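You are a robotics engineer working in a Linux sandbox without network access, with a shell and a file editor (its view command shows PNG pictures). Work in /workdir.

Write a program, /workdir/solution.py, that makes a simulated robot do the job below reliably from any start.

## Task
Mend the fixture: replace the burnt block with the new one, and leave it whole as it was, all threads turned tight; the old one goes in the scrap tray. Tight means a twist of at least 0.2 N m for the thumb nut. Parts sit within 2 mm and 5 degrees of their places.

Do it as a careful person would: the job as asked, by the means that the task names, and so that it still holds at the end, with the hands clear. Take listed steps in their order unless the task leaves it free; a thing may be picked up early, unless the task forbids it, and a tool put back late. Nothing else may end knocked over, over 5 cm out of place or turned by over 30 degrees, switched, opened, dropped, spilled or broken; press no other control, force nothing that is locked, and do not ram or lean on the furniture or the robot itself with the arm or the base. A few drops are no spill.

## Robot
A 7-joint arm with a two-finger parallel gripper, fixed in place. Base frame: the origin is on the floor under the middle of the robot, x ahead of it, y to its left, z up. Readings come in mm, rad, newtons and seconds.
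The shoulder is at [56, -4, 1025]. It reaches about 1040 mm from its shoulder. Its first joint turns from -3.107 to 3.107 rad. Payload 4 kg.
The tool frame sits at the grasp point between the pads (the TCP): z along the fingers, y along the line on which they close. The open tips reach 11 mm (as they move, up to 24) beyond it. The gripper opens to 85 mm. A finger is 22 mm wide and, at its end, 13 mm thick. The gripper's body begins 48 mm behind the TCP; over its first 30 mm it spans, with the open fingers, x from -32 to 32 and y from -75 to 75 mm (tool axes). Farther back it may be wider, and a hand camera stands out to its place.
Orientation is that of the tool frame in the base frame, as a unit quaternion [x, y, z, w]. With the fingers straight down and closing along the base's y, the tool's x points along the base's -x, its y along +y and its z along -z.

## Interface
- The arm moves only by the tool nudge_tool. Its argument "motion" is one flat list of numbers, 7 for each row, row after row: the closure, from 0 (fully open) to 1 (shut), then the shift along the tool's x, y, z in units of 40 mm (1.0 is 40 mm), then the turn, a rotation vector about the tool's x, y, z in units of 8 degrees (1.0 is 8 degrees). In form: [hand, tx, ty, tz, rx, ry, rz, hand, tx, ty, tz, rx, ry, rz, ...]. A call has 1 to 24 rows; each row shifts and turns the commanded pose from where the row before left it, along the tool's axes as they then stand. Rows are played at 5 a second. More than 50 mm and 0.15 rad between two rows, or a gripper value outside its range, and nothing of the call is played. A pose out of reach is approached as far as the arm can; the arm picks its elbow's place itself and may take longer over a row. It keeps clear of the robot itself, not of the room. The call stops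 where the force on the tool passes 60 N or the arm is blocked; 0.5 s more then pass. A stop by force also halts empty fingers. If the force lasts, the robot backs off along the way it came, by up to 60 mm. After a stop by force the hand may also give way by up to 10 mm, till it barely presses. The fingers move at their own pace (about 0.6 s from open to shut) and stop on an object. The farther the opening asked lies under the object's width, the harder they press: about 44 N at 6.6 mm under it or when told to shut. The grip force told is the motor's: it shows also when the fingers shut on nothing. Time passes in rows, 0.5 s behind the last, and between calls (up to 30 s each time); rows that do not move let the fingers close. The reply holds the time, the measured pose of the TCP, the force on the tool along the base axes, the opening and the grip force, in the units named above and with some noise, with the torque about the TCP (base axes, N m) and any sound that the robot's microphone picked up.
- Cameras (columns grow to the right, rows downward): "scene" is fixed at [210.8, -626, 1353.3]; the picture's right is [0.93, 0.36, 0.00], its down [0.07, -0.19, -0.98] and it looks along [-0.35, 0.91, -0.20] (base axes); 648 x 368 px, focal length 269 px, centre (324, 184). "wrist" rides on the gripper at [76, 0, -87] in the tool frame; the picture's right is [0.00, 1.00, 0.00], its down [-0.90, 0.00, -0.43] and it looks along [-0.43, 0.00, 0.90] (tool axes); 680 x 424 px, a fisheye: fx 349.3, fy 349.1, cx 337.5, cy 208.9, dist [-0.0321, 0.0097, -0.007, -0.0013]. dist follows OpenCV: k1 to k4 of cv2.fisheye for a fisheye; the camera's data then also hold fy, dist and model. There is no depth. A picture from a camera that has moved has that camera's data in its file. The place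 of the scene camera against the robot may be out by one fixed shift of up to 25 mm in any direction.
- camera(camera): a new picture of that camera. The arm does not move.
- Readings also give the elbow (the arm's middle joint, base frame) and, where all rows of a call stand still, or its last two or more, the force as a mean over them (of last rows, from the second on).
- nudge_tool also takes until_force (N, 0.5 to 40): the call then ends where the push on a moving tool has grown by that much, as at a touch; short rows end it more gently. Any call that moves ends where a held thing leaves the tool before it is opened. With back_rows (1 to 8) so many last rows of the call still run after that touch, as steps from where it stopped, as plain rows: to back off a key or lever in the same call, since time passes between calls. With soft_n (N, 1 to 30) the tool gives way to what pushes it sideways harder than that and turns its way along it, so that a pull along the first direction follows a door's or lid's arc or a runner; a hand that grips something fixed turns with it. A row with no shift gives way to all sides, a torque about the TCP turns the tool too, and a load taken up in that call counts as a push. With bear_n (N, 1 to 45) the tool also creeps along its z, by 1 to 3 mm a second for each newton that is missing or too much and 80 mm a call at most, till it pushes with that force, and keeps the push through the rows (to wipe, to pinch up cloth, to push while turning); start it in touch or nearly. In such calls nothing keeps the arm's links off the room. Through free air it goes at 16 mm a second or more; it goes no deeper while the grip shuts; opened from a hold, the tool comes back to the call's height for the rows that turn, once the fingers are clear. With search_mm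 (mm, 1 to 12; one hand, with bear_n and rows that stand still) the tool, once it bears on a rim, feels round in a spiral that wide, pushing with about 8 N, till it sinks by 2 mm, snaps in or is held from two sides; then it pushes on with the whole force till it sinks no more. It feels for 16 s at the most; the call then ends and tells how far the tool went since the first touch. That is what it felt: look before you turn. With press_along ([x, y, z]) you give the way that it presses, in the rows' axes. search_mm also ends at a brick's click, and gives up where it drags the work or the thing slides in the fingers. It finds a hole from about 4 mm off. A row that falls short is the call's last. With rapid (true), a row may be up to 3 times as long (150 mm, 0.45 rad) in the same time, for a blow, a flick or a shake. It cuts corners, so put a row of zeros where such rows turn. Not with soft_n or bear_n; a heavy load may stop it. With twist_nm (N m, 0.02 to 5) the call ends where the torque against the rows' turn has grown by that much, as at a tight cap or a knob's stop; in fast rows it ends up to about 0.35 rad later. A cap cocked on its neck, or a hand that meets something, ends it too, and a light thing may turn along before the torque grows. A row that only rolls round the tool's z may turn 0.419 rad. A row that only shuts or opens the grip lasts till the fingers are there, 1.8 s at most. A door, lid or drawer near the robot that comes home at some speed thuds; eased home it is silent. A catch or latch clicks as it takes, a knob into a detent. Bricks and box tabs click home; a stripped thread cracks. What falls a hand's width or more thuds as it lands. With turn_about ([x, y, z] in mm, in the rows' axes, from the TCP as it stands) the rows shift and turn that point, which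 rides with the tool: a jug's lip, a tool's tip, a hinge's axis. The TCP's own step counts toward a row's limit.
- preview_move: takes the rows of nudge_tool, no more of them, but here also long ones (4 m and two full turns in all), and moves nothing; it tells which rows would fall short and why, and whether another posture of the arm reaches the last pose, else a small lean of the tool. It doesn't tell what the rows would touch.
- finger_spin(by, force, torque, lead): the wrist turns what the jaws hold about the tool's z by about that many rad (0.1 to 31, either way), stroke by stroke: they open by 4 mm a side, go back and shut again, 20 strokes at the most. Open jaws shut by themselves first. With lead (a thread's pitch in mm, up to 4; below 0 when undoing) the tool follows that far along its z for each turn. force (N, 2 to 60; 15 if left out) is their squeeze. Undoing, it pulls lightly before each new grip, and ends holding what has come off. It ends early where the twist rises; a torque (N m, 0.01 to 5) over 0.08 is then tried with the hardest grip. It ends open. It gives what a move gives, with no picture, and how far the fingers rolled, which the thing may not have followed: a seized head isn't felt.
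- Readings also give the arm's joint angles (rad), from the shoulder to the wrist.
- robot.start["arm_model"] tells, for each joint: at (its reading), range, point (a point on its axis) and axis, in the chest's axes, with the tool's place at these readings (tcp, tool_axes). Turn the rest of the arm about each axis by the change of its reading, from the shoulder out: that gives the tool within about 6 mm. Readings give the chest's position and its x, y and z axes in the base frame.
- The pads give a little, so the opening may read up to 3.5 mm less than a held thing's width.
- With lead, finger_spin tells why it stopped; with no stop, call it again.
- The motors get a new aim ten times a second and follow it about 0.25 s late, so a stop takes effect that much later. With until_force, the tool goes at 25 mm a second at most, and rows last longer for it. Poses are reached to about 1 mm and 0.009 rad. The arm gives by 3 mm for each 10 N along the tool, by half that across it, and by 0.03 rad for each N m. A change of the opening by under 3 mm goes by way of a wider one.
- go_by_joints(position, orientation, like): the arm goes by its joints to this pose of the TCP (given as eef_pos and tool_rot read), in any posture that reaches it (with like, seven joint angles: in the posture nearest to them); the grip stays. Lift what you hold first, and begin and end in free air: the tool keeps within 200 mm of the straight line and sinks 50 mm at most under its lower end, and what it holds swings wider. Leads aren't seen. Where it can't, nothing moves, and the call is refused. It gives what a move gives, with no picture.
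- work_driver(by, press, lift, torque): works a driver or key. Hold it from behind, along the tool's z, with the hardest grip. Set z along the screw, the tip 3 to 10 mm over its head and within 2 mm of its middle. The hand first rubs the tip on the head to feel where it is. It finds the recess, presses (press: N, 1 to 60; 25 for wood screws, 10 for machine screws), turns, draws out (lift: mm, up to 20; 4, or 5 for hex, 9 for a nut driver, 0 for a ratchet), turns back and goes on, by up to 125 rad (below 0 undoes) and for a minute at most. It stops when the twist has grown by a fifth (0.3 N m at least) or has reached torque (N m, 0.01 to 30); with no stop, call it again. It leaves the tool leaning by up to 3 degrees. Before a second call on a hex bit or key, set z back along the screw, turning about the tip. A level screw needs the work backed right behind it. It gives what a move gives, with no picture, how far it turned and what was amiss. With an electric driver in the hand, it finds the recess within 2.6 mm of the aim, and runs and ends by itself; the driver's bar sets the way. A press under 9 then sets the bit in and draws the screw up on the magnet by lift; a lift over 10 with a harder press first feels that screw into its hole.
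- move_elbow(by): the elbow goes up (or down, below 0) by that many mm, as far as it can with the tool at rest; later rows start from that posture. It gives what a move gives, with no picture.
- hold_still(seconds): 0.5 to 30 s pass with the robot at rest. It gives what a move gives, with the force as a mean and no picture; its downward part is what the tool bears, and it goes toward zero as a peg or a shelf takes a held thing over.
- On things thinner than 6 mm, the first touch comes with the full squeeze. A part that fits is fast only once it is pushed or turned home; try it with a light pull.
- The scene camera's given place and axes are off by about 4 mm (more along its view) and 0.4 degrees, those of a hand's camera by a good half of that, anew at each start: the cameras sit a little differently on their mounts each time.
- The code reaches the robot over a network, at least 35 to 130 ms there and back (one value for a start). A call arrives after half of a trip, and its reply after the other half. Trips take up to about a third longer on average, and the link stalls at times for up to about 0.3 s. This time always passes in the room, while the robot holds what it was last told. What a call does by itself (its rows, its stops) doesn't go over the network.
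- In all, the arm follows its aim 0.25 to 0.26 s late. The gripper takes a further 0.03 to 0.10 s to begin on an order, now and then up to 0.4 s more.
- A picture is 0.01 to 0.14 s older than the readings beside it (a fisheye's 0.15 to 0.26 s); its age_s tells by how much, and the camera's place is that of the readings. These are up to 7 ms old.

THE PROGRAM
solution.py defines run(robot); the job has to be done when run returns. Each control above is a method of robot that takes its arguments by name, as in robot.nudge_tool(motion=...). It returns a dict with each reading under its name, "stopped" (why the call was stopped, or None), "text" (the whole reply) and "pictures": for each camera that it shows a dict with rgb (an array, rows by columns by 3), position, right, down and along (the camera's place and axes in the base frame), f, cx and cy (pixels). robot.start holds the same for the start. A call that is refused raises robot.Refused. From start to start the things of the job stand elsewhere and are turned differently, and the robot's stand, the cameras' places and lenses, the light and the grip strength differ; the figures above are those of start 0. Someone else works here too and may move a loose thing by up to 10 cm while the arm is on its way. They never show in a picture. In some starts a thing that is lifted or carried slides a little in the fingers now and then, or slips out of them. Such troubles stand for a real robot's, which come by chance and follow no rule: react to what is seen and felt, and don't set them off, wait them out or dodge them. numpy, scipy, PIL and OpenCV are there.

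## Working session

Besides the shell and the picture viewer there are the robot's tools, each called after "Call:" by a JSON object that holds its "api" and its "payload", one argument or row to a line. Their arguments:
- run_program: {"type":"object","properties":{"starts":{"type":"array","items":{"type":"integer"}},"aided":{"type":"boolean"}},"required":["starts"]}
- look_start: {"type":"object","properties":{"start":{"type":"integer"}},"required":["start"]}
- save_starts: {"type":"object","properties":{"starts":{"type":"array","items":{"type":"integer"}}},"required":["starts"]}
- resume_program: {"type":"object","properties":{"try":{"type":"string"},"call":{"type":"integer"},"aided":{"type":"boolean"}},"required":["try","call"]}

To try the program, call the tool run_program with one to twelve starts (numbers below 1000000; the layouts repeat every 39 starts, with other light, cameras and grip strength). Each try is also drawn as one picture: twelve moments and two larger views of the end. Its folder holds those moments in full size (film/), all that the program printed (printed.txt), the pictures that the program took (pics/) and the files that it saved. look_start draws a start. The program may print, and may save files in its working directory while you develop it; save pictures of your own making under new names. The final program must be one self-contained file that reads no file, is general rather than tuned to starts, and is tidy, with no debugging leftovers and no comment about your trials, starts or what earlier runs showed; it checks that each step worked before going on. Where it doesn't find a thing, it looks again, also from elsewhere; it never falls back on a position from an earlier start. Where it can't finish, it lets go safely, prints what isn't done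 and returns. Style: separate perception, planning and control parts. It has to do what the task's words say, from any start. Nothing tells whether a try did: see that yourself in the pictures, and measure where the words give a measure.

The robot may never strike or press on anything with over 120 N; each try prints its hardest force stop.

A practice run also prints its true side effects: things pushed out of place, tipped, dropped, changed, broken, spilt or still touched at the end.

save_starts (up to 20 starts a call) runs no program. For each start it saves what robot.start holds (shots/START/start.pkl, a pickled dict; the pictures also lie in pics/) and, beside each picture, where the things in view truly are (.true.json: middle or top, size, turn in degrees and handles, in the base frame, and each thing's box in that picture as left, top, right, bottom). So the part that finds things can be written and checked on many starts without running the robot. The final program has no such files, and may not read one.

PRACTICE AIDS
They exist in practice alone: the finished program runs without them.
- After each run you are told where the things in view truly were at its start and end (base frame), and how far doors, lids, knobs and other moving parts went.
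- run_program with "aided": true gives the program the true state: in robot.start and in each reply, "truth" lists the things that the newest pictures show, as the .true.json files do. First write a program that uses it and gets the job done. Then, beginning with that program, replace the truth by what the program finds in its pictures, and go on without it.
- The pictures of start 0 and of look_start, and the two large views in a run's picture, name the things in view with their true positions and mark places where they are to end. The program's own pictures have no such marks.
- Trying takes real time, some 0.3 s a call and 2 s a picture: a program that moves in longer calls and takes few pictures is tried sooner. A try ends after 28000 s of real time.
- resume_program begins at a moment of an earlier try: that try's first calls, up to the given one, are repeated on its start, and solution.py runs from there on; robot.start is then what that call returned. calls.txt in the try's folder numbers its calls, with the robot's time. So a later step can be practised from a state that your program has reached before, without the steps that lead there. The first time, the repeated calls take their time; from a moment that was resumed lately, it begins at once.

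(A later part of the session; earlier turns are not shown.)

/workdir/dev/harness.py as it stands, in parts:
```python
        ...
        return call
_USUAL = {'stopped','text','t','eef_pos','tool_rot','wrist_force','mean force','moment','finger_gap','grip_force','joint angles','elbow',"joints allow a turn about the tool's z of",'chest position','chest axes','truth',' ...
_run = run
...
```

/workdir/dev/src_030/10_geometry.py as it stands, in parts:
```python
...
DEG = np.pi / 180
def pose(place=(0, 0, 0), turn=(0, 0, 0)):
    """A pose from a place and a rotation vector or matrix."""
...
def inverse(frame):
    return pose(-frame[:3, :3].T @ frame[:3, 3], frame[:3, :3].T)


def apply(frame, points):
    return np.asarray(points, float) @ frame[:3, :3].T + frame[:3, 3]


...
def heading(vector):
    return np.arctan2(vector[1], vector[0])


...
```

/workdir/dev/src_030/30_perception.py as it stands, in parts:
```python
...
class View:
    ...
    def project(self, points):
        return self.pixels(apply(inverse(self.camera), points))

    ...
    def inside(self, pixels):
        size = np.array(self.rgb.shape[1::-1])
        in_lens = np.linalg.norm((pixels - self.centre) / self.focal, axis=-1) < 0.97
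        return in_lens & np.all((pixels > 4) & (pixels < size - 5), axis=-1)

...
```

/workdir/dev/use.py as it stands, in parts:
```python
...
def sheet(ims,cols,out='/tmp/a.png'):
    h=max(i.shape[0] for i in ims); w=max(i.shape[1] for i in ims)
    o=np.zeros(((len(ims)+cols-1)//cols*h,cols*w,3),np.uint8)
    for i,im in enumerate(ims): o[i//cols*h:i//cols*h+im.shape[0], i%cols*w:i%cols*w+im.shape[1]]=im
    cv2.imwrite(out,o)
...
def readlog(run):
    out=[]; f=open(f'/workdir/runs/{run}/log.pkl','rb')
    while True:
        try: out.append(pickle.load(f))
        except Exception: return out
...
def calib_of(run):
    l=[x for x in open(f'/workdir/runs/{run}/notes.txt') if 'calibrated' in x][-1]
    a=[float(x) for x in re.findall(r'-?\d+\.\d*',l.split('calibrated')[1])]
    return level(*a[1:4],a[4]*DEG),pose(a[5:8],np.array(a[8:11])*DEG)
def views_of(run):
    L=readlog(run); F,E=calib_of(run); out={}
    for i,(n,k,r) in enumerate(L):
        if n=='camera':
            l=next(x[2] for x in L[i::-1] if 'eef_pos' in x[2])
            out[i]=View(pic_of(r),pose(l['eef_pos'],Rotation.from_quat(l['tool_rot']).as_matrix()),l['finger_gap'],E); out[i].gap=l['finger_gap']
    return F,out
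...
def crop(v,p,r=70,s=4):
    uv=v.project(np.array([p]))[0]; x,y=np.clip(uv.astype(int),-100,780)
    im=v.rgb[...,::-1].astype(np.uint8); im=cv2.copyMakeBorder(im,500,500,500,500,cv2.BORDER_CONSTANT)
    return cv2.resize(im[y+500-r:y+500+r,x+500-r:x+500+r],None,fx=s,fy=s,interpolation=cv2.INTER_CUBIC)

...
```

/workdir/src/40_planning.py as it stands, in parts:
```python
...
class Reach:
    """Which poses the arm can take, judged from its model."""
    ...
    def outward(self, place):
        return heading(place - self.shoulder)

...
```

```bash
cd /workdir && sed -n '/STEP screw on the left/,$p' runs/041_start1007/notes.txt | cut -c1-200; cat runs/041_start1007/printed.txt | tail
```

```text
[267] STEP screw on the left thumb nut 450.80
[271] spot left thumb nut as expected 0.85 (-37.1,90.3,0.2 yaw -100.0 tilt 0.0 ends 0)
[273] MISHAP the fingers met something beside the left thumb nut t: 458.4 | eef_pos: [173.9, 693.5, 815.9] | tool_rot: [0.842, 0.54, -0.001, 0.0] | wrist_force: [-0.4, -0.4, 1.2] | moment: [0.01, 0.01
[288] spot right thumb nut [(0.06, '(35.5,94.0,0.1 yaw -90.0 tilt 0.0 ends 0)'), (0.32, '(-10.6,122.5,0.0 yaw 45.1 tilt 0.0 ends 0)')]
[288] spot right thumb nut [(0.04, '(32.9,90.1,0.1 yaw -90.0 tilt 0.0 ends 0)'), (0.35, '(-10.0,121.2,0.1 yaw 45.1 tilt 0.0 ends 0)')]
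[288] spot right thumb nut [(0.11, '(40.6,91.4,0.1 yaw -90.0 tilt 0.0 ends 0)'), (0.36, '(-8.2,122.4,0.1 yaw 45.1 tilt 0.0 ends 0)')]
[288] spot right thumb nut [(0.15, '(38.7,93.9,0.1 yaw -90.0 tilt 0.0 ends 0)'), (0.32, '(-9.3,122.7,0.0 yaw 45.1 tilt 0.0 ends 0)')]
[288] examined left thumb nut (-37.1,90.3,0.2 yaw -100.0 tilt 0.0 ends 0) (-37.4,89.6,0.6 yaw 92.4 tilt 1.1 ends -1) 0.85
[296] pick left thumb nut (-37.6,89.8,27.3 yaw 110.9 tilt 179.7 ends -0) 26.60 36.70
[302] grip left thumb nut [-0.37  0.07 25.97] [-0.27  0.07 -0.77] [ 0.01 -0.29  0.  ]
[306] hover (-45.9,-0.3,29.1 yaw -90.1 tilt 0.2 ends 0) [0.4, 0.2, -0.7]
[309] grip left thumb nut [-0.6  -0.11 26.44] [-0.22 -0.18  0.47] [ 0.03 -0.6   0.  ]
[309] lowered (-45.7,-0.7,19.7 yaw -90.1 tilt 0.8 ends 1) [0.0, 0.7, 0.1]
[313] spot left thumb nut as expected 0.86 (-46.2,0.0,20.2 yaw -90.1 tilt 0.0 ends 0)
[319] turn -270 False (-45.3,0.0,47.3 yaw -3.9 tilt 179.9 ends 0) [1.5, -3.4, 5.4] [-0.04, 0.0, 0.01] 41.00
[323] turn -270 False (-45.7,-0.0,45.6 yaw -4.4 tilt 179.9 ends -0) [1.8, -0.4, 3.3] [-0.11, 0.05, -0.03] 41.00
[327] turn -270 False (-45.8,0.2,44.6 yaw -3.9 tilt 179.7 ends -0) [3.0, -0.9, 1.4] [-0.02, -0.02, 0.04] 40.60
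[332] turn -270 False (-45.3,0.1,44.4 yaw -4.2 tilt 179.9 ends -0) [2.9, -0.6, 3.2] [0.13, -0.06, -0.03] 40.30
[338] turn -270 False (-46.0,0.2,43.5 yaw -4.2 tilt 179.9 ends 0) [0.8, -0.3, 0.3] [-0.12, -0.08, -0.04] 40.80
[341] turn -270 False (-46.3,0.2,42.4 yaw -3.9 tilt 179.9 ends -0) [0.1, -0.8, -0.1] [-0.09, 0.17, -0.04] 41.00
[346] turn -270 False (-46.5,0.2,42.1 yaw -4.1 tilt 179.9 ends 0) [-2.1, -3.0, 1.5] [-0.02, 0.18, 0.0] 40.70
[350] turn -270 False (-46.3,0.4,41.4 yaw -3.7 tilt 179.9 ends -0) [0.4, -0.9, 0.3] [-0.05, -0.11, 0.1] 40.60
[357] turn -21 True (-46.1,-0.2,40.7 yaw -114.6 tilt 179.8 ends 0) [0.1, 1.5, 0.4] [-0.06, -0.22, -0.16] 40.90
[358] STEP screw on the right thumb nut 626.40
[362] spot right thumb nut [(0.05, '(38.9,94.0,0.1 yaw -90.0 tilt 0.0 ends 0)'), (0.26, '(-17.7,119.2,0.0 yaw 45.1 tilt 0.0 ends -0)')]
[376] examined right thumb nut (36.6,90.7,0.1 yaw -90.0 tilt 0.0 ends 0) (15.4,118.5,28.7 yaw 165.9 tilt 90.2 ends -56) 0.01
[376] examined right thumb nut (-9.1,124.2,0.0 yaw 45.1 tilt 0.0 ends -0) (-2.5,129.5,9.1 yaw -87.3 tilt 60.0 ends -48) 0.62
[390] examined right thumb nut (-2.5,129.5,9.1 yaw -87.3 tilt 60.0 ends -48) (-2.6,129.3,9.1 yaw -50.9 tilt 60.4 ends -6) 0.60
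[390] pinches -7.9 -7.9 -7.9 -7.8 -7.9 -7.9 -7.3 -7.9 -7.3 -7.3
[390] pinch (-9.1,123.4,37.3 yaw -136.6 tilt 178.8 ends -1) 34.87 -7.91
[407] pinched (-8.6,123.2,37.7 yaw -136.9 tilt 178.4 ends -2) 26.30 38.70 [0.5, -0.3, -0.7]
[407] lay out (39.4,71.7,25.6 yaw 102.2 tilt 130.0 ends 50) (36.2,88.5,1.2 yaw 165.0 tilt 8.8 ends -4)
[412] laid (36.3,88.1,2.6 yaw 164.8 tilt 8.8 ends -4) [0.1, 0.4, 1.0]
[414] MISHAP the right thumb nut had to be laid out first t: 722.1 | eef_pos: [197.9, 600.2, 838.0] | tool_rot: [0.797, 0.432, 0.371, -0.201] | wrist_force: [-0.6, -0.8, 0.0] | moment: [0.02, 0.0, 0.0
[432] examined right thumb nut (36.3,88.1,2.6 yaw 164.8 tilt 8.8 ends -4) (36.0,86.8,0.4 yaw -161.0 tilt 1.8 ends -0) 0.85
[442] pick right thumb nut (35.8,87.1,27.1 yaw 90.7 tilt 179.7 ends 0) 26.50 40.40
[447] grip right thumb nut [-0.49  0.05 27.32] [-0.18  0.05  0.61] [0.01 0.49 0.  ]
[452] hover (46.3,-0.0,28.7 yaw 170.0 tilt 0.1 ends -0) [-0.5, 0.6, -1.0]
[455] grip right thumb nut [-0.49  0.17 27.43] [0.   0.13 0.11] [ 0.04 -0.46  0.  ]
[455] lowered (46.2,0.2,24.3 yaw 169.9 tilt 0.5 ends -0) [-1.0, -0.8, 0.8]
[456] KEYS {'the tool went since the first touch': [-0.7, -0.6, -5.0]}
[456] STOPPED stopped in row 2: it sank and bears again, or is held from two sides; the commanded pose is now the measured one
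[456] felt (46.3,-0.5,19.4 yaw 169.9 tilt 0.3 ends -0) [0.4, -0.5, 0.0]
[459] grip right thumb nut [-0.59 -0.03 27.  ] [-0.1  -0.21 -0.43] [ 0.01 -0.1   0.  ]
[459] lowered (46.1,-0.6,19.8 yaw 169.9 tilt 0.3 ends -0) [0.2, -0.2, 0.1]
[463] spot right thumb nut [(0.75, '(45.8,-0.1,20.2 yaw 169.9 tilt 0.0 ends -0)'), (0.3, '(46.3,-14.0,0.0 yaw 45.1 tilt 0.0 ends -0)'), (0.16, '(53.5,4.2,-0.0 yaw 45.1 tilt 0.0 ends 0)')]
[471] turn -270 False (46.4,0.2,46.9 yaw -10.9 tilt 179.7 ends -0) [-1.5, -1.3, 4.7] [-0.01, 0.0, -0.01] 41.00
[475] turn -270 False (46.5,0.3,45.4 yaw -11.0 tilt 179.9 ends 0) [0.5, -3.1, 0.8] [-0.04, 0.01, 0.01] 40.80
[480] turn -270 False (45.7,0.7,44.5 yaw -11.0 tilt 179.6 ends -0) [-0.8, -1.2, -0.3] [0.0, 0.2, -0.05] 41.00
[484] turn -270 False (46.0,0.3,44.8 yaw -11.1 tilt 179.7 ends -0) [0.6, -1.4, 2.8] [0.0, 0.01, -0.03] 41.30
[489] turn -270 False (46.4,0.4,43.7 yaw -11.0 tilt 179.7 ends -0) [-0.8, -1.3, 2.9] [-0.03, -0.16, 0.03] 40.90
[494] turn -270 False (46.2,0.3,42.5 yaw -11.0 tilt 179.6 ends -0) [0.3, 1.9, -0.1] [0.21, 0.07, -0.04] 40.90
[500] turn -270 False (46.4,0.2,41.9 yaw -10.7 tilt 179.7 ends -0) [-0.9, -0.3, -0.5] [-0.03, 0.13, -0.02] 41.50
[504] turn -270 False (45.4,0.6,41.4 yaw -10.6 tilt 179.7 ends -0) [-1.6, -1.4, 2.7] [0.04, 0.11, 0.02] 40.50
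[508] turn -25 True (45.3,-0.7,40.6 yaw -126.1 tilt 179.9 ends -0) [-1.3, -1.2, 0.2] [0.17, -0.06, -0.09] 41.20
[509] STEP tighten the left thumb nut 897.40
[514] turn -49 False (-46.1,0.8,40.6 yaw 112.1 tilt 179.7 ends 0) [2.2, 0.6, 0.1] [-0.16, -0.15, 0.41] 40.50
[519] turn -29 False (-45.7,0.3,40.6 yaw 132.1 tilt 179.9 ends -0) [-0.9, 1.3, 0.6] [-0.01, -0.11, 0.42] 40.50
[524] turn -1 True (-45.4,-0.0,40.7 yaw 159.8 tilt 179.7 ends 0) [1.1, -0.8, 0.1] [-0.02, -0.09, -0.19] 41.20
[525] STEP tighten the right thumb nut 927.00
[533] turn -49 False (46.2,-0.4,40.6 yaw 105.0 tilt 179.8 ends 0) [-3.0, 0.4, -0.1] [-0.03, 0.0, 0.52] 41.20
[538] turn -30 False (45.4,1.4,40.4 yaw 124.7 tilt 179.8 ends 0) [2.9, -0.4, -0.3] [0.06, 0.01, 0.37] 40.80
[543] turn -2 True (45.9,0.4,41.1 yaw 152.7 tilt 179.6 ends -0) [0.8, 0.4, -0.1] [0.08, -0.11, -0.25] 40.70
[544] STEP confirm that all parts are in their places 959.90
[549] tray (226.9,64.7,-35.0 yaw -179.9 tilt 0.0 ends 0)
[549] in the tray 995.30
[556] final clamp plate 0.94 (-0.2,-0.4,7.9 yaw -0.4 tilt 1.8 ends 1)
[556] final left thumb nut 0.91 (-45.7,-0.3,14.8 yaw 0.0 tilt 0.4 ends 0)
[556] final right thumb nut 0.80 (45.9,-0.2,15.3 yaw 0.0 tilt 1.3 ends 1)
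[556] orange [1.0, 1.0]
The fixture is mended.
```

```bash
cd /workdir && sed -i "s/_USUAL = {'stopped',/_USUAL = {'stops so far','stopped',/" dev/harness.py && cat > /tmp/q.py <<'EOF'
exec(open('/workdir/dev/use.py').read())
for run in ('041_start2084','041_start1007','041_start2040','041_start2138','041_start2067'):
    L=readlog(run); R=Reach(L[0][2]); print(run)
    for i,(n,k,r) in enumerate(L[:9]):
        if 'eef_pos' in r:
            print(' ',i,n,len(k.get('motion',[]))//7,'t',r['t'],np.array(r['eef_pos']),'az %.0f'%(R.outward(np.array(r['eef_pos']))/DEG),'elbow',np.array(r['elbow']),np.array(r['joint angles']),r['wrist_force'],(r.get('stopped') or '')[:60], 'OOR' if 'out of reach' in r.get('text','') else '')
L=readlog('041_start2084'); print(L[3][2]['text']); print(np.array(L[3][1]['motion']).reshape(-1,7))
EOF
python3 /tmp/q.py; sed -n 1,200p runs/041_start1007/notes.txt | grep -v "turn " | cut -c1-190 | sed -n 1,60p
```

```text
041_start2084
  0 start 0 t 0.0 [-111.3  456.7 1046.4] az 111 elbow [  53.6  191.8 1398.2] [ 1.64  0.48 -0.47  1.28  0.21  1.43  1.04] [0.1, 0.2, -0.7]  
  1 hold_still 0 t 1.1 [-111.3  456.7 1046.5] az 111 elbow [  53.6  191.8 1398.2] [ 1.64  0.48 -0.47  1.28  0.21  1.43  1.04] [-0.4, 0.4, -0.4]  
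  3 nudge_tool 2 t 2.2 [-111.4  456.9 1058.4] az 111 elbow [  54.5  190.6 1399.7] [ 1.64  0.47 -0.48  1.25  0.21  1.46  1.04] [0.0, -1.0, 0.7] stopped in row 2: the arm was blocked (arm near the robot's  
  4 nudge_tool 8 t 7.2 [  59.6  430.4 1100.5] az 90 elbow [  39.4  -32.5 1443.8] [ 0.84 -0.09 -0.65  1.9  -0.12  0.77  0.12] [-0.3, 0.2, -0.1]  
  5 hold_still 0 t 8.3 [  59.7  430.3 1100.9] az 90 elbow [  39.4  -32.5 1443.8] [ 0.84 -0.09 -0.65  1.89 -0.12  0.77  0.12] [-0.5, -0.6, -0.3]  
  6 hold_still 0 t 9.4 [  59.7  430.3 1100.8] az 90 elbow [  39.4  -32.5 1443.8] [ 0.84 -0.09 -0.65  1.89 -0.12  0.77  0.12] [0.5, 0.2, 0.1]  
  8 nudge_tool 4 t 11.0 [ 201.8  427.  1099.3] az 72 elbow [  52.5  -14.8 1443. ] [ 0.69 -0.03 -0.52  1.87 -0.05  0.74  0.06] [0.2, -0.3, 0.7]  
041_start1007
  0 start 0 t 0.0 [  95.5  449.6 1046.7] az 85 elbow [  81.8  141.3 1420.7] [ 1.46  0.35 -0.04  1.43  0.02  1.36  1.64] [-0.5, 1.2, -0.1]  
  1 hold_still 0 t 1.1 [  95.5  449.6 1046.6] az 85 elbow [  81.8  141.3 1420.7] [ 1.46  0.35 -0.04  1.43  0.02  1.36  1.64] [1.0, 0.1, 0.6]  
  3 nudge_tool 2 t 2.4 [  96.2  449.5 1101.1] az 85 elbow [  80.4  134.6 1424.7] [ 1.45  0.33 -0.05  1.28  0.02  1.53  1.64] [0.4, 0.6, -1.0]  
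  4 nudge_tool 9 t 5.0 [  95.8  449.5 1099.9] az 85 elbow [  55.9  132.1 1424.6] [ 1.65  0.32  0.23  1.31 -0.07  1.51  0.06] [0.5, -0.5, -0.1]  OOR
  5 go_by_joints 0 t 8.2 [ 113.2  426.9 1100. ] az 83 elbow [  63.2  -37.1 1446.7] [ 1.47 -0.09  0.02  1.92  0.01  0.75 -0.01] [0.6, 0.4, -0.6]  
  6 hold_still 0 t 9.4 [ 113.3  426.9 1099.9] az 83 elbow [  63.2  -37.1 1446.7] [ 1.47 -0.09  0.03  1.92  0.01  0.75 -0.01] [-1.7, 0.0, 0.0]  
  8 nudge_tool 3 t 11.0 [ 195.2  430.1 1098.1] az 73 elbow [  63.8  -17.8 1443.7] [ 1.37 -0.04  0.11  1.88 -0.01  0.74  0.01] [0.6, 0.0, 0.3]  
041_start2040
  0 start 0 t 0.0 [-175.1  333.2 1070.4] az 125 elbow [ 112.6  208.1 1384.5] [ 1.37  0.55 -1.36  1.48  0.54  1.54  0.43] [0.5, 0.3, 0.2]  
  1 hold_still 0 t 1.1 [-175.1  333.2 1070.4] az 125 elbow [ 112.6  208.1 1384.5] [ 1.37  0.55 -1.36  1.48  0.54  1.54  0.43] [0.9, -0.5, -0.6]  
  3 nudge_tool 1 t 2.1 [-174.6  332.  1100.4] az 125 elbow [ 108.8  195.4 1393.7] [ 1.37  0.52 -1.37  1.4   0.51  1.61  0.46] [1.2, -0.6, -0.4]  
  4 nudge_tool 10 t 5.2 [  61.2  428.2 1099.1] az 90 elbow [ 221.1   -4.  1412.1] [ 0.08  0.41 -1.92  1.9   0.73  0.93 -0.67] [-0.9, -0.3, 0.6]  
  5 hold_still 0 t 6.3 [  60.9  428.6 1099.3] az 90 elbow [ 219.3    1.7 1413.1] [ 0.08  0.41 -1.92  1.9   0.73  0.93 -0.67] [0.5, 0.0, -0.4]  
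  6 hold_still 0 t 7.4 [  60.9  428.6 1099.3] az 90 elbow [ 219.3    1.7 1413.1] [ 0.08  0.41 -1.92  1.9   0.73  0.93 -0.67] [1.3, -0.2, 0.2]  
  8 nudge_tool 3 t 9.0 [ 168.4  438.2 1098.8] az 76 elbow [ 226.9  -13.  1411.4] [-0.01  0.43 -1.78  1.84  0.76  0.95 -0.69] [0.2, -0.3, 0.9]  
041_start2138
  0 start 0 t 0.0 [-110.1  359.8 1101.9] az 115 elbow [ 106.   128.3 1420.4] [ 1.3   0.35 -1.02  1.43  0.29  1.53  0.84] [-0.4, 0.1, -0.2]  
  1 hold_still 0 t 1.1 [-110.1  359.8 1101.9] az 115 elbow [ 106.   128.3 1420.4] [ 1.3   0.35 -1.02  1.43  0.29  1.53  0.84] [-0.1, -0.1, 0.6]  
  3 nudge_tool 9 t 4.4 [  60.2  430.1 1102.1] az 90 elbow [  33.6  -35.5 1443.8] [ 0.74 -0.1  -0.73  1.9  -0.16  0.77  0.17] [0.0, -0.3, -0.6]  
  4 hold_still 0 t 5.5 [  59.9  430.3 1102.7] az 90 elbow [  27.6  -36.2 1444.1] [ 0.75 -0.1  -0.72  1.9  -0.16  0.77  0.17] [-0.3, 0.2, 0.1]  
  5 hold_still 0 t 6.5 [  59.9  430.3 1102.6] az 90 elbow [  27.6  -36.2 1444.1] [ 0.75 -0.1  -0.72  1.9  -0.16  0.77  0.17] [0.0, -0.1, -0.4]  
  7 nudge_tool 4 t 8.2 [ 193.7  429.6 1101.6] az 73 elbow [  49.6  -15.4 1444.8] [ 0.61 -0.03 -0.62  1.86 -0.06  0.75  0.07] [0.9, 0.9, 0.3]  
  8 hold_still 0 t 9.3 [ 193.   429.6 1101.8] az 73 elbow [  48.5  -14.9 1443.7] [ 0.61 -0.03 -0.62  1.86 -0.06  0.75  0.07] [0.4, 0.0, -0.2]  
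041_start2067
  0 start 0 t 0.0 [  -0.6  376.3 1097.2] az 99 elbow [  52.9   69.  1439.2] [ 1.72  0.16 -0.01  1.51  0.    1.46  1.41] [-0.3, 0.8, -0.1]  
  1 hold_still 0 t 1.1 [  -0.6  376.3 1097.2] az 99 elbow [  52.9   69.  1439.2] [ 1.72  0.16 -0.01  1.51  0.    1.46  1.41] [0.0, -0.4, -0.4]  
  3 nudge_tool 9 t 4.7 [  61.1  430.  1099.5] az 90 elbow [  68.3  -38.1 1441.8] [ 1.69 -0.09  0.11  1.93  0.02  0.75 -0.02] [0.3, 0.1, -0.2]  
  4 hold_still 0 t 5.8 [  61.2  430.  1099.4] az 90 elbow [  68.3  -38.1 1441.8] [ 1.69 -0.09  0.11  1.93  0.02  0.75 -0.02] [-0.7, -0.8, -0.1]  
  6 nudge_tool 1 t 6.9 [  61.2  430.  1099.3] az 90 elbow [  68.3  -38.1 1441.8] [ 1.69 -0.09  0.11  1.93  0.02  0.75 -0.02] [0.4, 0.3, -0.4]  
  7 hold_still 0 t 8.0 [  61.2  430.  1099.4] az 90 elbow [  68.3  -38.1 1441.8] [ 1.69 -0.09  0.11  1.93  0.02  0.75 -0.02] [0.9, -0.6, 0.4]  
t: 2.2
eef_pos: [-111.4, 456.9, 1058.4]
tool_rot: [0.0, 1.0, 0.002, -0.001]
wrist_force: [0.0, -1.0, 0.7]
moment: [0.02, -0.06, 0.01]
finger_gap: 85.0
grip_force: 0.0
joint angles: [1.641, 0.475, -0.482, 1.255, 0.215, 1.459, 1.042]
elbow: [54.5, 190.6, 1399.7]
joints allow a turn about the tool's z of: [0.0, -2.618]
chest position: [0.1, 0.0, 1024.8]
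chest axes: [[1.0, 0.0, 0.0001], [0.0, 1.0, 0.0], [-0.0001, 0.0, 1.0]]
stops so far: 1
stopped in row 2: the arm was blocked (arm near the robot's body); the commanded pose is now the measured one
[[ 0.    0.    0.   -0.67  0.    0.    0.  ]
 [ 0.    0.    0.   -0.67  0.    0.    0.  ]]
[0] STEP find the fixture, the new block and the tray 0.00
[4] KEYS {'out of reach, approached as far as the arm can': "row 6 (row 6: the arm would meet the robot's body; short by 7.0 mm and 0.122 rad)"}
[33] calibrated 0.99 [136.28 602.96 785.02] -45.09 [ 0.79 -2.59  4.58] [-0.05 -0.3  -0.06]
[33] spot new block [(0.92, '(-138.2,94.7,-35.0 yaw 130.5 tilt 0.0 ends 0)')]
[33] STEP take off the left thumb nut 38.50
[79] grip left thumb nut [ 0.73  0.07 26.74] [ 0.32  0.07 -0.44] [ 0.02  0.32 -0.  ]
[80] hover (-36.1,89.8,4.1 yaw -100.0 tilt 0.2 ends 0) [0.2, -0.2, 2.3]
[83] grip left thumb nut [ 0.88  0.12 26.92] [0.15 0.05 0.18] [ 0.    0.14 -0.  ]
[83] lowered (-36.2,89.7,4.0 yaw -100.0 tilt 0.1 ends 0) [-0.1, 0.0, -0.9]
[87] spot left thumb nut as expected 0.96 (-36.9,90.4,0.1 yaw -100.0 tilt 0.0 ends 0)
[87] STEP take off the right thumb nut 167.30
[130] grip right thumb nut [ 0.08 -0.14 27.26] [ 0.34 -0.14 -0.02] [ 0.    0.23 -0.  ]
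[131] hover (35.5,90.3,2.7 yaw -90.0 tilt 0.2 ends -0) [0.3, -0.7, 0.1]
[134] grip right thumb nut [ 0.18  0.3  26.81] [ 0.1   0.44 -0.45] [0.04 0.28 0.  ]
[134] lowered (36.2,90.2,0.6 yaw -90.0 tilt 0.2 ends 0) [-0.7, -0.1, 0.5]
[139] spot right thumb nut as expected 0.93 (36.6,90.7,0.1 yaw -90.0 tilt 0.0 ends 0)
[139] STEP take off the clamp plate 293.00
[143] spot clamp plate as expected 0.87 (0.0,-0.2,6.3 yaw 0.1 tilt 0.1 ends 0)
[150] pick clamp plate (-0.2,0.0,25.1 yaw -179.7 tilt 179.7 ends 0) 36.10 41.10
[156] grip clamp plate [-0.42 -0.08 18.93] [-0.22 -0.08  0.13] [0.02 0.18 0.19]
[157] hover (0.6,49.5,10.4 yaw 0.1 tilt 0.3 ends 0) [1.3, 0.3, -0.7]
[161] grip clamp plate [ 0.03 -0.33 18.98] [ 0.45 -0.25  0.05] [-0.    0.03 -0.04]
[161] lowered (0.3,48.9,7.2 yaw 0.2 tilt 0.1 ends 0) [0.3, 0.2, 0.3]
[165] spot clamp plate as expected 0.90 (0.4,48.9,7.4 yaw -0.1 tilt 0.1 ends 0)
[165] STEP put the burnt block in the scrap tray 321.40
[169] spot burnt block as expected 0.85 (0.4,-0.3,-0.2 yaw 0.1 tilt 0.0 ends -0)
[180] pick burnt block (0.4,-0.4,30.9 yaw 180.0 tilt 179.7 ends -0) 18.00 37.90
[185] tray (224.8,65.4,-35.0 yaw -179.9 tilt 0.0 ends 0)
[189] grip burnt block [-0.46 -0.12 31.08] [-0.5  -0.12  0.05] [-0.03 -0.31  0.07]
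[190] hover (225.6,65.0,-28.8 yaw -22.6 tilt 0.3 ends 0) [-0.2, -0.1, -0.6]
[193] grip burnt block [-0.47 -0.15 31.71] [-0.01 -0.03  0.63] [-0.04 -0.3   0.14]
[193] lowered (224.9,65.6,-31.9 yaw -22.8 tilt 0.5 ends 0) [-0.4, 0.4, 0.7]
[199] tray (226.9,66.1,-35.0 yaw -179.9 tilt 0.0 ends 0)
[199] in the tray 992.08
[199] STEP put the new block on its pins 357.20
[203] spot new block as expected 0.90 (-138.7,94.4,-34.9 yaw 130.8 tilt 0.0 ends -0)
[211] pick new block (-136.2,92.0,-3.6 yaw 131.0 tilt 172.3 ends 8) 18.00 37.50
[218] grip new block [-0.45 -0.21 31.58] [ 0.32 -0.21  0.1 ] [-0.04 -0.17  0.15]
[220] hover (-0.0,-0.4,8.1 yaw 179.9 tilt 0.3 ends 0) [-0.5, -0.7, -0.1]
[223] grip new block [-0.8  -0.08 31.78] [-0.35  0.13  0.21] [-0.02  0.09  0.11]
[223] lowered (0.1,0.2,-0.1 yaw 179.8 tilt 0.2 ends 0) [0.4, -0.2, 0.1]
[227] spot new block as expected 0.87 (-0.2,0.2,0.2 yaw 180.0 tilt 0.0 ends -0)
[227] STEP put the clamp plate back 391.30
[230] spot clamp plate as expected 0.92 (0.3,48.9,7.5 yaw -0.1 tilt 0.1 ends 0)
[236] pick clamp plate (0.2,49.3,25.1 yaw 179.3 tilt 179.9 ends -0) 36.10 40.70
[242] grip clamp plate [-0.02  0.02 18.33] [0.03 0.02 0.78] [ 0.01 -0.28 -0.14]
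[251] hover (-0.4,0.2,28.6 yaw 0.2 tilt 0.1 ends 0) [-0.3, -0.5, -0.8]
[255] grip clamp plate [-0.35 -0.25 17.68] [-0.33 -0.27 -0.66] [0.01 0.26 0.1 ]
[255] lowered (0.6,-0.4,14.7 yaw -0.0 tilt 0.6 ends -1) [0.0, 0.0, -0.4]
[256] KEYS {'the tool went since the first touch': [-0.8, 0.8, -0.3]}
[259] felt (-0.6,-0.2,6.5 yaw -0.8 tilt 0.7 ends -1) [1.9, 2.0, 2.1]
[263] grip clamp plate [-0.59 -0.09 17.96] [-0.24  0.15  0.28] [-0.   -0.45 -0.16]
[263] lowered (-0.2,-0.0,6.3 yaw -0.7 tilt 0.3 ends 0) [2.8, 4.0, -1.6]
[267] spot clamp plate as expected 0.85 (-0.1,-0.1,6.3 yaw -0.6 tilt 0.1 ends 0)
[267] STEP screw on the left thumb nut 450.80
[271] spot left thumb nut as expected 0.85 (-37.1,90.3,0.2 yaw -100.0 tilt 0.0 ends 0)
[273] MISHAP the fingers met something beside the left thumb nut t: 458.4 | eef_pos: [173.9, 693.5, 815.9] | tool_rot: [0.842, 0.54, -0.001, 0.0] | wrist_force: [-0.4, -0.4, 1.2] | moment: [
[288] spot right thumb nut [(0.06, '(35.5,94.0,0.1 yaw -90.0 tilt 0.0 ends 0)'), (0.32, '(-10.6,122.5,0.0 yaw 45.1 tilt 0.0 ends 0)')]
[288] spot right thumb nut [(0.04, '(32.9,90.1,0.1 yaw -90.0 tilt 0.0 ends 0)'), (0.35, '(-10.0,121.2,0.1 yaw 45.1 tilt 0.0 ends 0)')]
[288] spot right thumb nut [(0.11, '(40.6,91.4,0.1 yaw -90.0 tilt 0.0 ends 0)'), (0.36, '(-8.2,122.4,0.1 yaw 45.1 tilt 0.0 ends 0)')]
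```

```bash
cd /workdir && grep -v "turn " runs/041_start2138/notes.txt | cut -c1-190 | sed -n 1,36p; grep -B4 -A8 "MISHAP" runs/041_start2005/notes.txt | cut -c1-330
```

```text
[0] STEP find the fixture, the new block and the tray 0.00
[31] calibrated 0.98 [136.1  603.51 784.77] -44.98 [-2.55  1.91  0.07] [-0.19  0.23  0.11]
[31] spot new block [(0.92, '(-138.2,94.9,-35.0 yaw 131.3 tilt 0.0 ends 0)')]
[31] STEP take off the left thumb nut 33.80
[76] grip left thumb nut [ 0.59  0.6  27.51] [0.41 0.6  0.09] [ 0.06 -0.07  0.  ]
[77] hover (-36.8,90.0,3.6 yaw -100.2 tilt 0.4 ends 0) [0.1, -0.6, 1.0]
[81] grip left thumb nut [ 0.5   0.44 24.53] [-0.08 -0.16 -2.98] [-0.01  0.44  0.  ]
[81] lowered (-36.8,89.9,6.7 yaw -100.1 tilt 0.8 ends 1) [0.6, -0.4, 1.0]
[81] NO ROOM left thumb nut
[86] grip left thumb nut [ 0.68  0.48 24.58] [0.18 0.04 0.05] [0.   0.41 0.  ]
[87] hover (0.2,116.0,3.0 yaw -100.0 tilt 0.2 ends -0) [-0.7, 0.0, 0.4]
[90] grip left thumb nut [ 0.8   0.28 24.4 ] [ 0.12 -0.2  -0.17] [-0.03  0.08  0.  ]
[90] lowered (-0.2,115.9,0.5 yaw -100.0 tilt 0.1 ends 0) [-0.3, 0.3, -0.1]
[112] examined left thumb nut (-0.2,115.9,0.5 yaw -100.0 tilt 0.1 ends 0) (0.2,116.2,-0.2 yaw 126.5 tilt 1.1 ends -0) 0.70
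[119] pick left thumb nut (-0.1,116.4,26.6 yaw 91.8 tilt 179.8 ends 0) 27.10 37.60
[125] grip left thumb nut [-0.09 -0.72 26.44] [ 0.13 -0.72 -0.41] [-0.07 -1.32 -0.  ]
[126] hover (-36.6,89.8,3.0 yaw -100.0 tilt 0.1 ends 0) [0.8, -0.2, -0.2]
[129] grip left thumb nut [ 0.15 -0.61 25.47] [ 0.24  0.11 -0.97] [ 0.02 -0.88  0.  ]
[129] lowered (-36.3,90.0,1.4 yaw -100.0 tilt 0.9 ends 1) [-0.7, -0.5, -0.7]
[133] spot left thumb nut as expected 0.78 (-36.1,90.1,0.1 yaw -100.0 tilt 0.0 ends 0)
[133] STEP take off the right thumb nut 224.40
[172] grip right thumb nut [ 0.47  0.58 27.81] [0.36 0.58 0.18] [ 0.05  0.04 -0.  ]
[173] hover (36.2,89.9,2.4 yaw -90.0 tilt 0.2 ends -0) [0.2, 0.2, -0.9]
[176] grip right thumb nut [ 0.52  0.68 27.83] [0.05 0.09 0.02] [-0.02  0.23  0.  ]
[176] lowered (36.0,90.1,-0.1 yaw -90.0 tilt 0.3 ends 0) [0.7, -0.3, 1.1]
[180] spot right thumb nut as expected 0.92 (36.2,89.8,0.0 yaw -90.0 tilt 0.0 ends -0)
[180] STEP take off the clamp plate 337.20
[184] spot clamp plate as expected 0.87 (0.1,0.1,6.2 yaw 0.1 tilt 0.0 ends 0)
[187] pick clamp plate (-0.3,-0.0,25.2 yaw -179.6 tilt 180.0 ends 0) 36.10 41.50
[193] grip clamp plate [-0.27 -0.01 19.39] [ 0.13 -0.01  0.35] [-0.01  0.41  0.06]
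[194] hover (-0.5,49.0,10.0 yaw -0.1 tilt 0.4 ends -0) [0.0, -0.4, -0.2]
[198] grip clamp plate [-0.17 -0.02 18.74] [ 0.1  -0.01 -0.65] [-0.    0.17 -0.04]
[198] lowered (-0.9,49.7,7.4 yaw -0.1 tilt 0.5 ends -1) [0.0, 0.4, 0.5]
[202] spot clamp plate as expected 0.84 (-1.3,49.5,7.2 yaw 0.1 tilt 0.0 ends -0)
[202] STEP put the burnt block in the scrap tray 360.50
[206] spot burnt block [(0.74, '(0.1,-0.0,-0.3 yaw 0.1 tilt 0.0 ends -0)'), (0.74, '(0.1,-0.0,-0.3 yaw -180.0 tilt 0.0 ends 0)')]
[209] in the tray 950.27
[209] STEP put the new block on its pins 364.00
[212] spot new block [(0.77, '(142.9,92.3,-35.0 yaw 57.5 tilt 0.0 ends 0)'), (0.76, '(142.9,92.2,-35.0 yaw 57.6 tilt 0.0 ends 0)')]
[218] pick new block (142.9,91.1,-4.2 yaw 57.6 tilt 179.9 ends 0) 7.90 0.10
[218] MISHAP the new block is not between the fingers t: 374.8 | eef_pos: [372.3, 496.3, 780.3] | tool_rot: [0.994, 0.111, 0.0, -0.001] | wrist_force: [0.0, 0.1, 0.7] | mean force: [-0.13, 0.05, 0.06] | moment: [0.03, -0.01, -0.01] | finger_gap: 7.9 | grip_force: 0.1 
[234] spot left thumb nut [(0.0, '(-32.5,89.0,0.1 yaw -99.8 tilt 0.0 ends -0)'), (0.0, '(-34.6,89.7,0.0 yaw 44.9 tilt 0.0 ends -0)')]
[234] spot left thumb nut [(0.0, '(-32.5,89.0,0.1 yaw -99.8 tilt 0.0 ends -0)')]
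[234] spot left thumb nut [(0.0, '(-32.5,89.0,0.1 yaw -99.8 tilt 0.0 ends -0)')]
[234] spot left thumb nut as expected 0.84 (-32.2,88.7,0.1 yaw -99.8 tilt 0.0 ends -0)
[234] spot right thumb nut [(0.0, '(36.1,89.8,0.1 yaw -90.1 tilt 0.0 ends -0)'), (0.0, '(34.0,90.5,-0.0 yaw 44.9 tilt 0.0 ends -0)')]
[234] spot right thumb nut [(0.0, '(36.1,89.8,0.1 yaw -90.1 tilt 0.0 ends -0)')]
[234] spot right thumb nut as expected 0.91 (36.3,89.5,0.1 yaw -90.1 tilt 0.0 ends -0)
[234] spot right thumb nut as expected 0.91 (36.0,89.8,0.1 yaw -90.1 tilt 0.0 ends -0)
```

```bash
cd /workdir && for d in runs/041_*; do echo "== $d"; grep -E "^\[[0-9]+\] (lowered \(-?3[0-9]\.[0-9],(8|9)[0-9]|pick (left|right))" $d/notes.txt | cut -c1-100 | sed 's/tilt.*//' | tr '\n' ' '; echo; done; cat > /tmp/q.py <<'EOF'
exec(open('/workdir/dev/use.py').read())
run='041_start1007'; F,V=views_of(run)
ims=[]
for i in [k for k in V if 136<k<292]:
    v=V[i]; p=apply(F,(10,100,5))
    if v.inside(v.project(p[None]))[0]:
        c=crop(v,p,130,1.2); cv2.putText(c,str(i),(5,20),0,0.7,(255,255,255),2); ims.append(c)
sheet(ims,6)
EOF
python3 /tmp/q.py
```

```text
== runs/041_start1005
[83] lowered (-37.9,91.1,4.4 yaw -89.8  [134] lowered (35.7,90.5,0.6 yaw -89.7  [286] pick left thumb nut (-38.6,92.3,27.7 yaw 105.4  [367] pick right thumb nut (13.6,117.7,27.1 yaw 85.5  
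== runs/041_start1007
[83] lowered (-36.2,89.7,4.0 yaw -100.0  [134] lowered (36.2,90.2,0.6 yaw -90.0  [296] pick left thumb nut (-37.6,89.8,27.3 yaw 110.9  [442] pick right thumb nut (35.8,87.1,27.1 yaw 90.7  
== runs/041_start2005
[76] lowered (-34.7,90.3,3.4 yaw -99.8  [135] lowered (36.0,90.1,0.2 yaw -90.1  [313] pick left thumb nut (-32.4,87.9,27.4 yaw 88.1  [389] pick right thumb nut (36.8,89.2,27.4 yaw 82.2  
== runs/041_start2038
[77] lowered (-35.1,90.4,1.9 yaw -90.0  [132] lowered (36.0,89.4,0.8 yaw -90.1  [261] pick left thumb nut (-6.5,48.8,26.3 yaw 117.8  [336] pick right thumb nut (36.3,88.9,27.2 yaw 82.9  
== runs/041_start2040
[82] lowered (-35.3,89.2,4.1 yaw -99.8  [138] lowered (35.1,90.4,1.0 yaw -90.1  [264] pick left thumb nut (-35.3,89.7,27.0 yaw 113.0  [336] pick right thumb nut (34.8,91.1,26.7 yaw 77.7  
== runs/041_start2057
[87] lowered (-36.6,90.8,5.3 yaw -99.8  [148] lowered (37.1,90.4,0.6 yaw -89.9  [279] pick left thumb nut (-36.3,92.4,27.2 yaw 96.8  [382] pick right thumb nut (-11.6,52.4,27.1 yaw 50.8  
== runs/041_start2067
[87] lowered (-36.6,87.5,4.5 yaw -90.1  [145] lowered (35.9,89.2,0.2 yaw -90.0  [275] pick left thumb nut (-36.5,87.4,27.1 yaw 110.1  [345] pick right thumb nut (35.2,89.2,27.3 yaw 88.6  
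== runs/041_start2084
[90] lowered (-35.6,90.8,4.4 yaw -100.0  [141] lowered (33.0,90.6,0.1 yaw -90.0  [278] pick left thumb nut (-32.7,92.0,27.8 yaw 109.4  [345] pick right thumb nut (33.1,90.7,26.9 yaw 74.2  
== runs/041_start2089
[85] lowered (-36.1,91.2,4.7 yaw -90.0  [141] lowered (36.2,89.9,1.7 yaw -90.0  [257] pick left thumb nut (-36.1,92.2,27.3 yaw 119.9  [366] pick right thumb nut (-6.0,57.3,27.0 yaw 29.2  
== runs/041_start2129
[91] lowered (-36.8,89.2,5.0 yaw -89.7  [144] lowered (36.0,91.1,0.6 yaw -89.8  [272] pick left thumb nut (-36.1,89.0,27.2 yaw 112.7  [347] pick right thumb nut (37.4,90.1,27.1 yaw 76.8  
== runs/041_start2130
[82] lowered (-36.1,89.8,3.4 yaw -89.9  [135] lowered (35.8,90.3,1.1 yaw -90.0  [270] pick left thumb nut (-35.2,90.1,27.5 yaw 112.6  [332] pick right thumb nut (36.6,91.1,28.4 yaw 76.7  
== runs/041_start2138
[81] lowered (-36.8,89.9,6.7 yaw -100.1  [119] pick left thumb nut (-0.1,116.4,26.6 yaw 91.8  [129] lowered (-36.3,90.0,1.4 yaw -100.0  [176] lowered (36.0,90.1,-0.1 yaw -90.0  [309] pick left thumb nut (-35.9,90.4,27.1 yaw 110.6  [393] pick right thumb nut (35.9,89.6,27.2 yaw 90.5  
```

View /tmp/a.png

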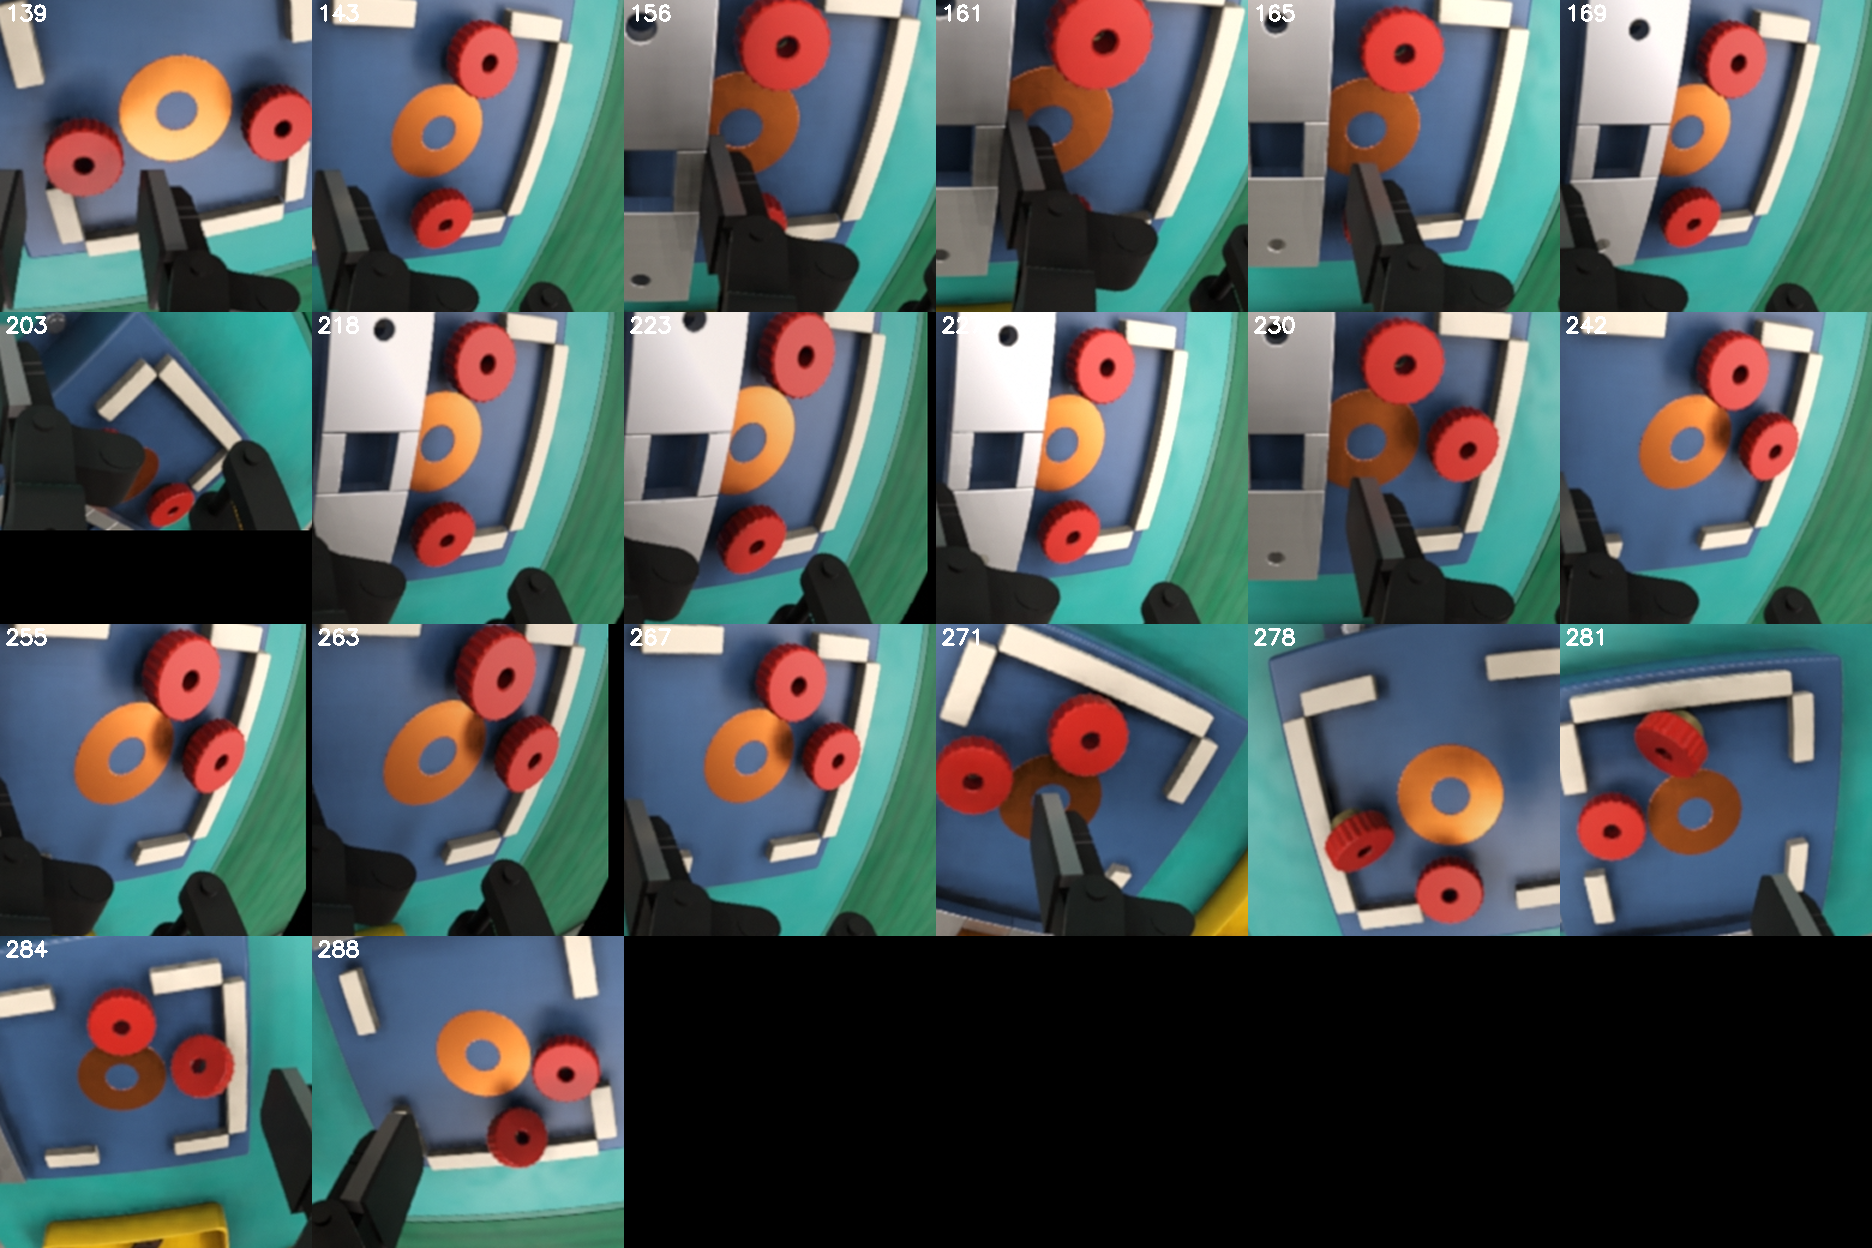

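```bash
cd /workdir && cat > /tmp/q.py <<'EOF'
exec(open('/workdir/dev/use.py').read())
for run,a,b in (('041_start2129',83,93),('041_start2129',137,146),('041_start2089',78,87)):
    L=readlog(run); F,E=calib_of(run); print(run)
    for i in range(a,b):
        n,k,r=L[i]
        if 'eef_pos' in r:
            T=inverse(F)@pose(r['eef_pos'],Rotation.from_quat(r['tool_rot']).as_matrix())
            print(' ',i,n,len(k.get('motion',[]))//7,{x:k[x] for x in k if x!='motion'},'t',r['t'],T[:3,3],'yaw %.0f'%(heading(T[:3,0])/DEG),r['wrist_force'],r['moment'],r['finger_gap'],'elbow',np.array(r['elbow']),(r.get('stopped') or '')[:80])
EOF
python3 /tmp/q.py; grep -E "^\[(8[3-9]|9[0-5])\]" runs/041_start2129/notes.txt | cut -c1-150
```

```text
041_start2129
  83 nudge_tool 4 {} t 156.0 [-36.05  89.79  61.71] yaw -108 [-0.8, 0.4, -1.7] [-0.01, -0.05, 0.02] 26.2 elbow [ 312.7  308.8 1162.4] 
  84 nudge_tool 1 {} t 156.8 [-35.48  91.34  45.81] yaw -108 [-0.3, -0.4, 0.0] [0.02, -0.01, 0.01] 26.2 elbow [ 315.6  310.4 1154.2] 
  85 hold_still 0 {'seconds': 0.5} t 157.9 [-35.48  91.49  44.71] yaw -108 [0.7, -1.2, -0.5] [0.02, 0.0, 0.01] 26.2 elbow [ 319.1  307.9 1152.9] 
  87 nudge_tool 5 {'until_force': 5} t 160.1 [-35.2   91.49  31.41] yaw -108 [-0.2, 0.1, -0.2] [0.01, 0.02, -0.02] 26.2 elbow [ 318.5  308.6 1147.7] stopped in row 5: the force on the tool changed by as much as was asked; the com
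  88 nudge_tool 8 {'until_force': 5} t 161.4 [-35.2   91.49  31.31] yaw -108 [0.3, -0.8, 0.5] [0.03, -0.05, -0.01] 26.2 elbow [ 317.1  308.5 1147.1] stopped in row 4: the force on the tool changed by as much as was asked; the com
  89 hold_still 0 {'seconds': 0.5} t 162.5 [-35.98  90.57  31.31] yaw -108 [0.4, 0.3, 0.7] [0.02, 0.01, 0.01] 26.2 elbow [ 316.9  311.5 1144.9] 
  90 hold_still 0 {'seconds': 0.5} t 163.6 [-35.98  90.57  31.31] yaw -108 [0.8, -0.4, 0.0] [-0.02, -0.03, -0.01] 26.2 elbow [ 316.9  311.5 1144.9] 
  92 nudge_tool 1 {} t 164.8 [-35.98  90.57  31.31] yaw -108 [0.5, -0.1, 0.9] [-0.03, 0.04, 0.04] 35.1 elbow [ 316.9  311.5 1144.9] 
041_start2129
  137 nudge_tool 4 {} t 278.9 [35.73 88.27 61.31] yaw -116 [-0.4, 0.2, -0.2] [-0.03, -0.07, -0.02] 27.1 elbow [ 352.   255.2 1185.9] 
  138 nudge_tool 1 {} t 279.7 [35.72 90.25 45.41] yaw -117 [0.2, 0.2, -0.3] [0.02, -0.01, -0.03] 27.1 elbow [ 355.8  257.3 1177.2] 
  139 hold_still 0 {'seconds': 0.5} t 280.8 [36.08 90.18 44.01] yaw -117 [0.4, 0.3, -0.2] [0.0, -0.06, 0.02] 27.1 elbow [ 355.2  257.6 1180.1] 
  141 nudge_tool 5 {'until_force': 5} t 282.5 [36.5  90.75 31.01] yaw -116 [-0.2, 0.9, -0.8] [0.01, 0.02, 0.01] 27.1 elbow [ 356.2  259.3 1170.6] 
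  142 nudge_tool 7 {'until_force': 5} t 284.4 [36.5  91.32 27.71] yaw -116 [-0.6, -0.3, 1.3] [0.04, 0.0, -0.01] 27.1 elbow [ 353.3  259.1 1169.3] stopped in row 6: the force on the tool changed by as much as was asked; the com
  143 hold_still 0 {'seconds': 0.5} t 285.4 [36.36 91.32 27.71] yaw -116 [-0.5, -0.3, 0.0] [0.02, 0.03, 0.0] 27.1 elbow [ 353.3  259.1 1169.3] 
  145 nudge_tool 1 {} t 286.8 [37.14 90.54 27.81] yaw -116 [0.3, 0.4, 0.5] [0.03, -0.01, -0.02] 36.3 elbow [ 359.   259.8 1171.3] 
041_start2089
  78 nudge_tool 4 {} t 157.7 [-37.47  89.56  61.84] yaw -100 [-0.1, -0.7, -0.8] [0.01, 0.01, 0.0] 25.6 elbow [ 202.2  383.3 1127.8] 
  79 nudge_tool 1 {} t 158.4 [-35.42  89.91  42.54] yaw -100 [-0.5, 0.1, -0.5] [0.02, -0.04, 0.02] 25.6 elbow [ 212.3  376.8 1128. ] 
  80 hold_still 0 {'seconds': 0.5} t 159.5 [-35.77  89.56  42.84] yaw -100 [0.3, 0.7, -0.3] [0.01, -0.04, 0.03] 25.6 elbow [ 216.4  375.5 1128.9] 
  82 nudge_tool 5 {'until_force': 5} t 161.2 [-36.27  90.9   30.84] yaw -100 [1.0, 1.5, 3.2] [0.09, 0.0, -0.01] 25.6 elbow [ 218.3  377.6 1129.2] 
  83 nudge_tool 8 {'until_force': 5} t 162.4 [-36.13  91.04  30.94] yaw -100 [0.5, 0.0, 0.4] [0.01, -0.01, 0.02] 25.6 elbow [ 215.1  376.  1128.1] stopped in row 3: the force on the tool changed by as much as was asked; the com
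  84 hold_still 0 {'seconds': 0.5} t 163.4 [-36.34  90.97  30.94] yaw -100 [-0.4, -0.1, 0.4] [0.02, 0.0, -0.02] 25.6 elbow [ 215.1  376.  1128.1] 
  86 nudge_tool 1 {} t 164.5 [-36.34  90.97  30.94] yaw -100 [0.4, -1.2, 0.1] [-0.02, -0.02, -0.01] 34.7 elbow [ 215.1  376.  1128.1] 
[86] grip left thumb nut [ 1.06  0.23 26.75] [ 0.69  0.23 -0.26] [ 0.03 -0.48  0.  ]
[87] hover (-35.9,90.4,4.7 yaw -89.6 tilt 0.2 ends -0) [-0.2, 0.1, -0.2]
[91] grip left thumb nut [ 1.34  0.44 26.28] [ 0.28  0.21 -0.46] [0.03 0.46 0.  ]
[91] lowered (-36.8,89.2,5.0 yaw -89.7 tilt 0.5 ends 1) [0.8, -0.4, 0.0]
[95] spot left thumb nut as expected 0.94 (-36.4,89.3,0.1 yaw -89.7 tilt 0.0 ends -0)
[95] STEP take off the right thumb nut 166.80
```

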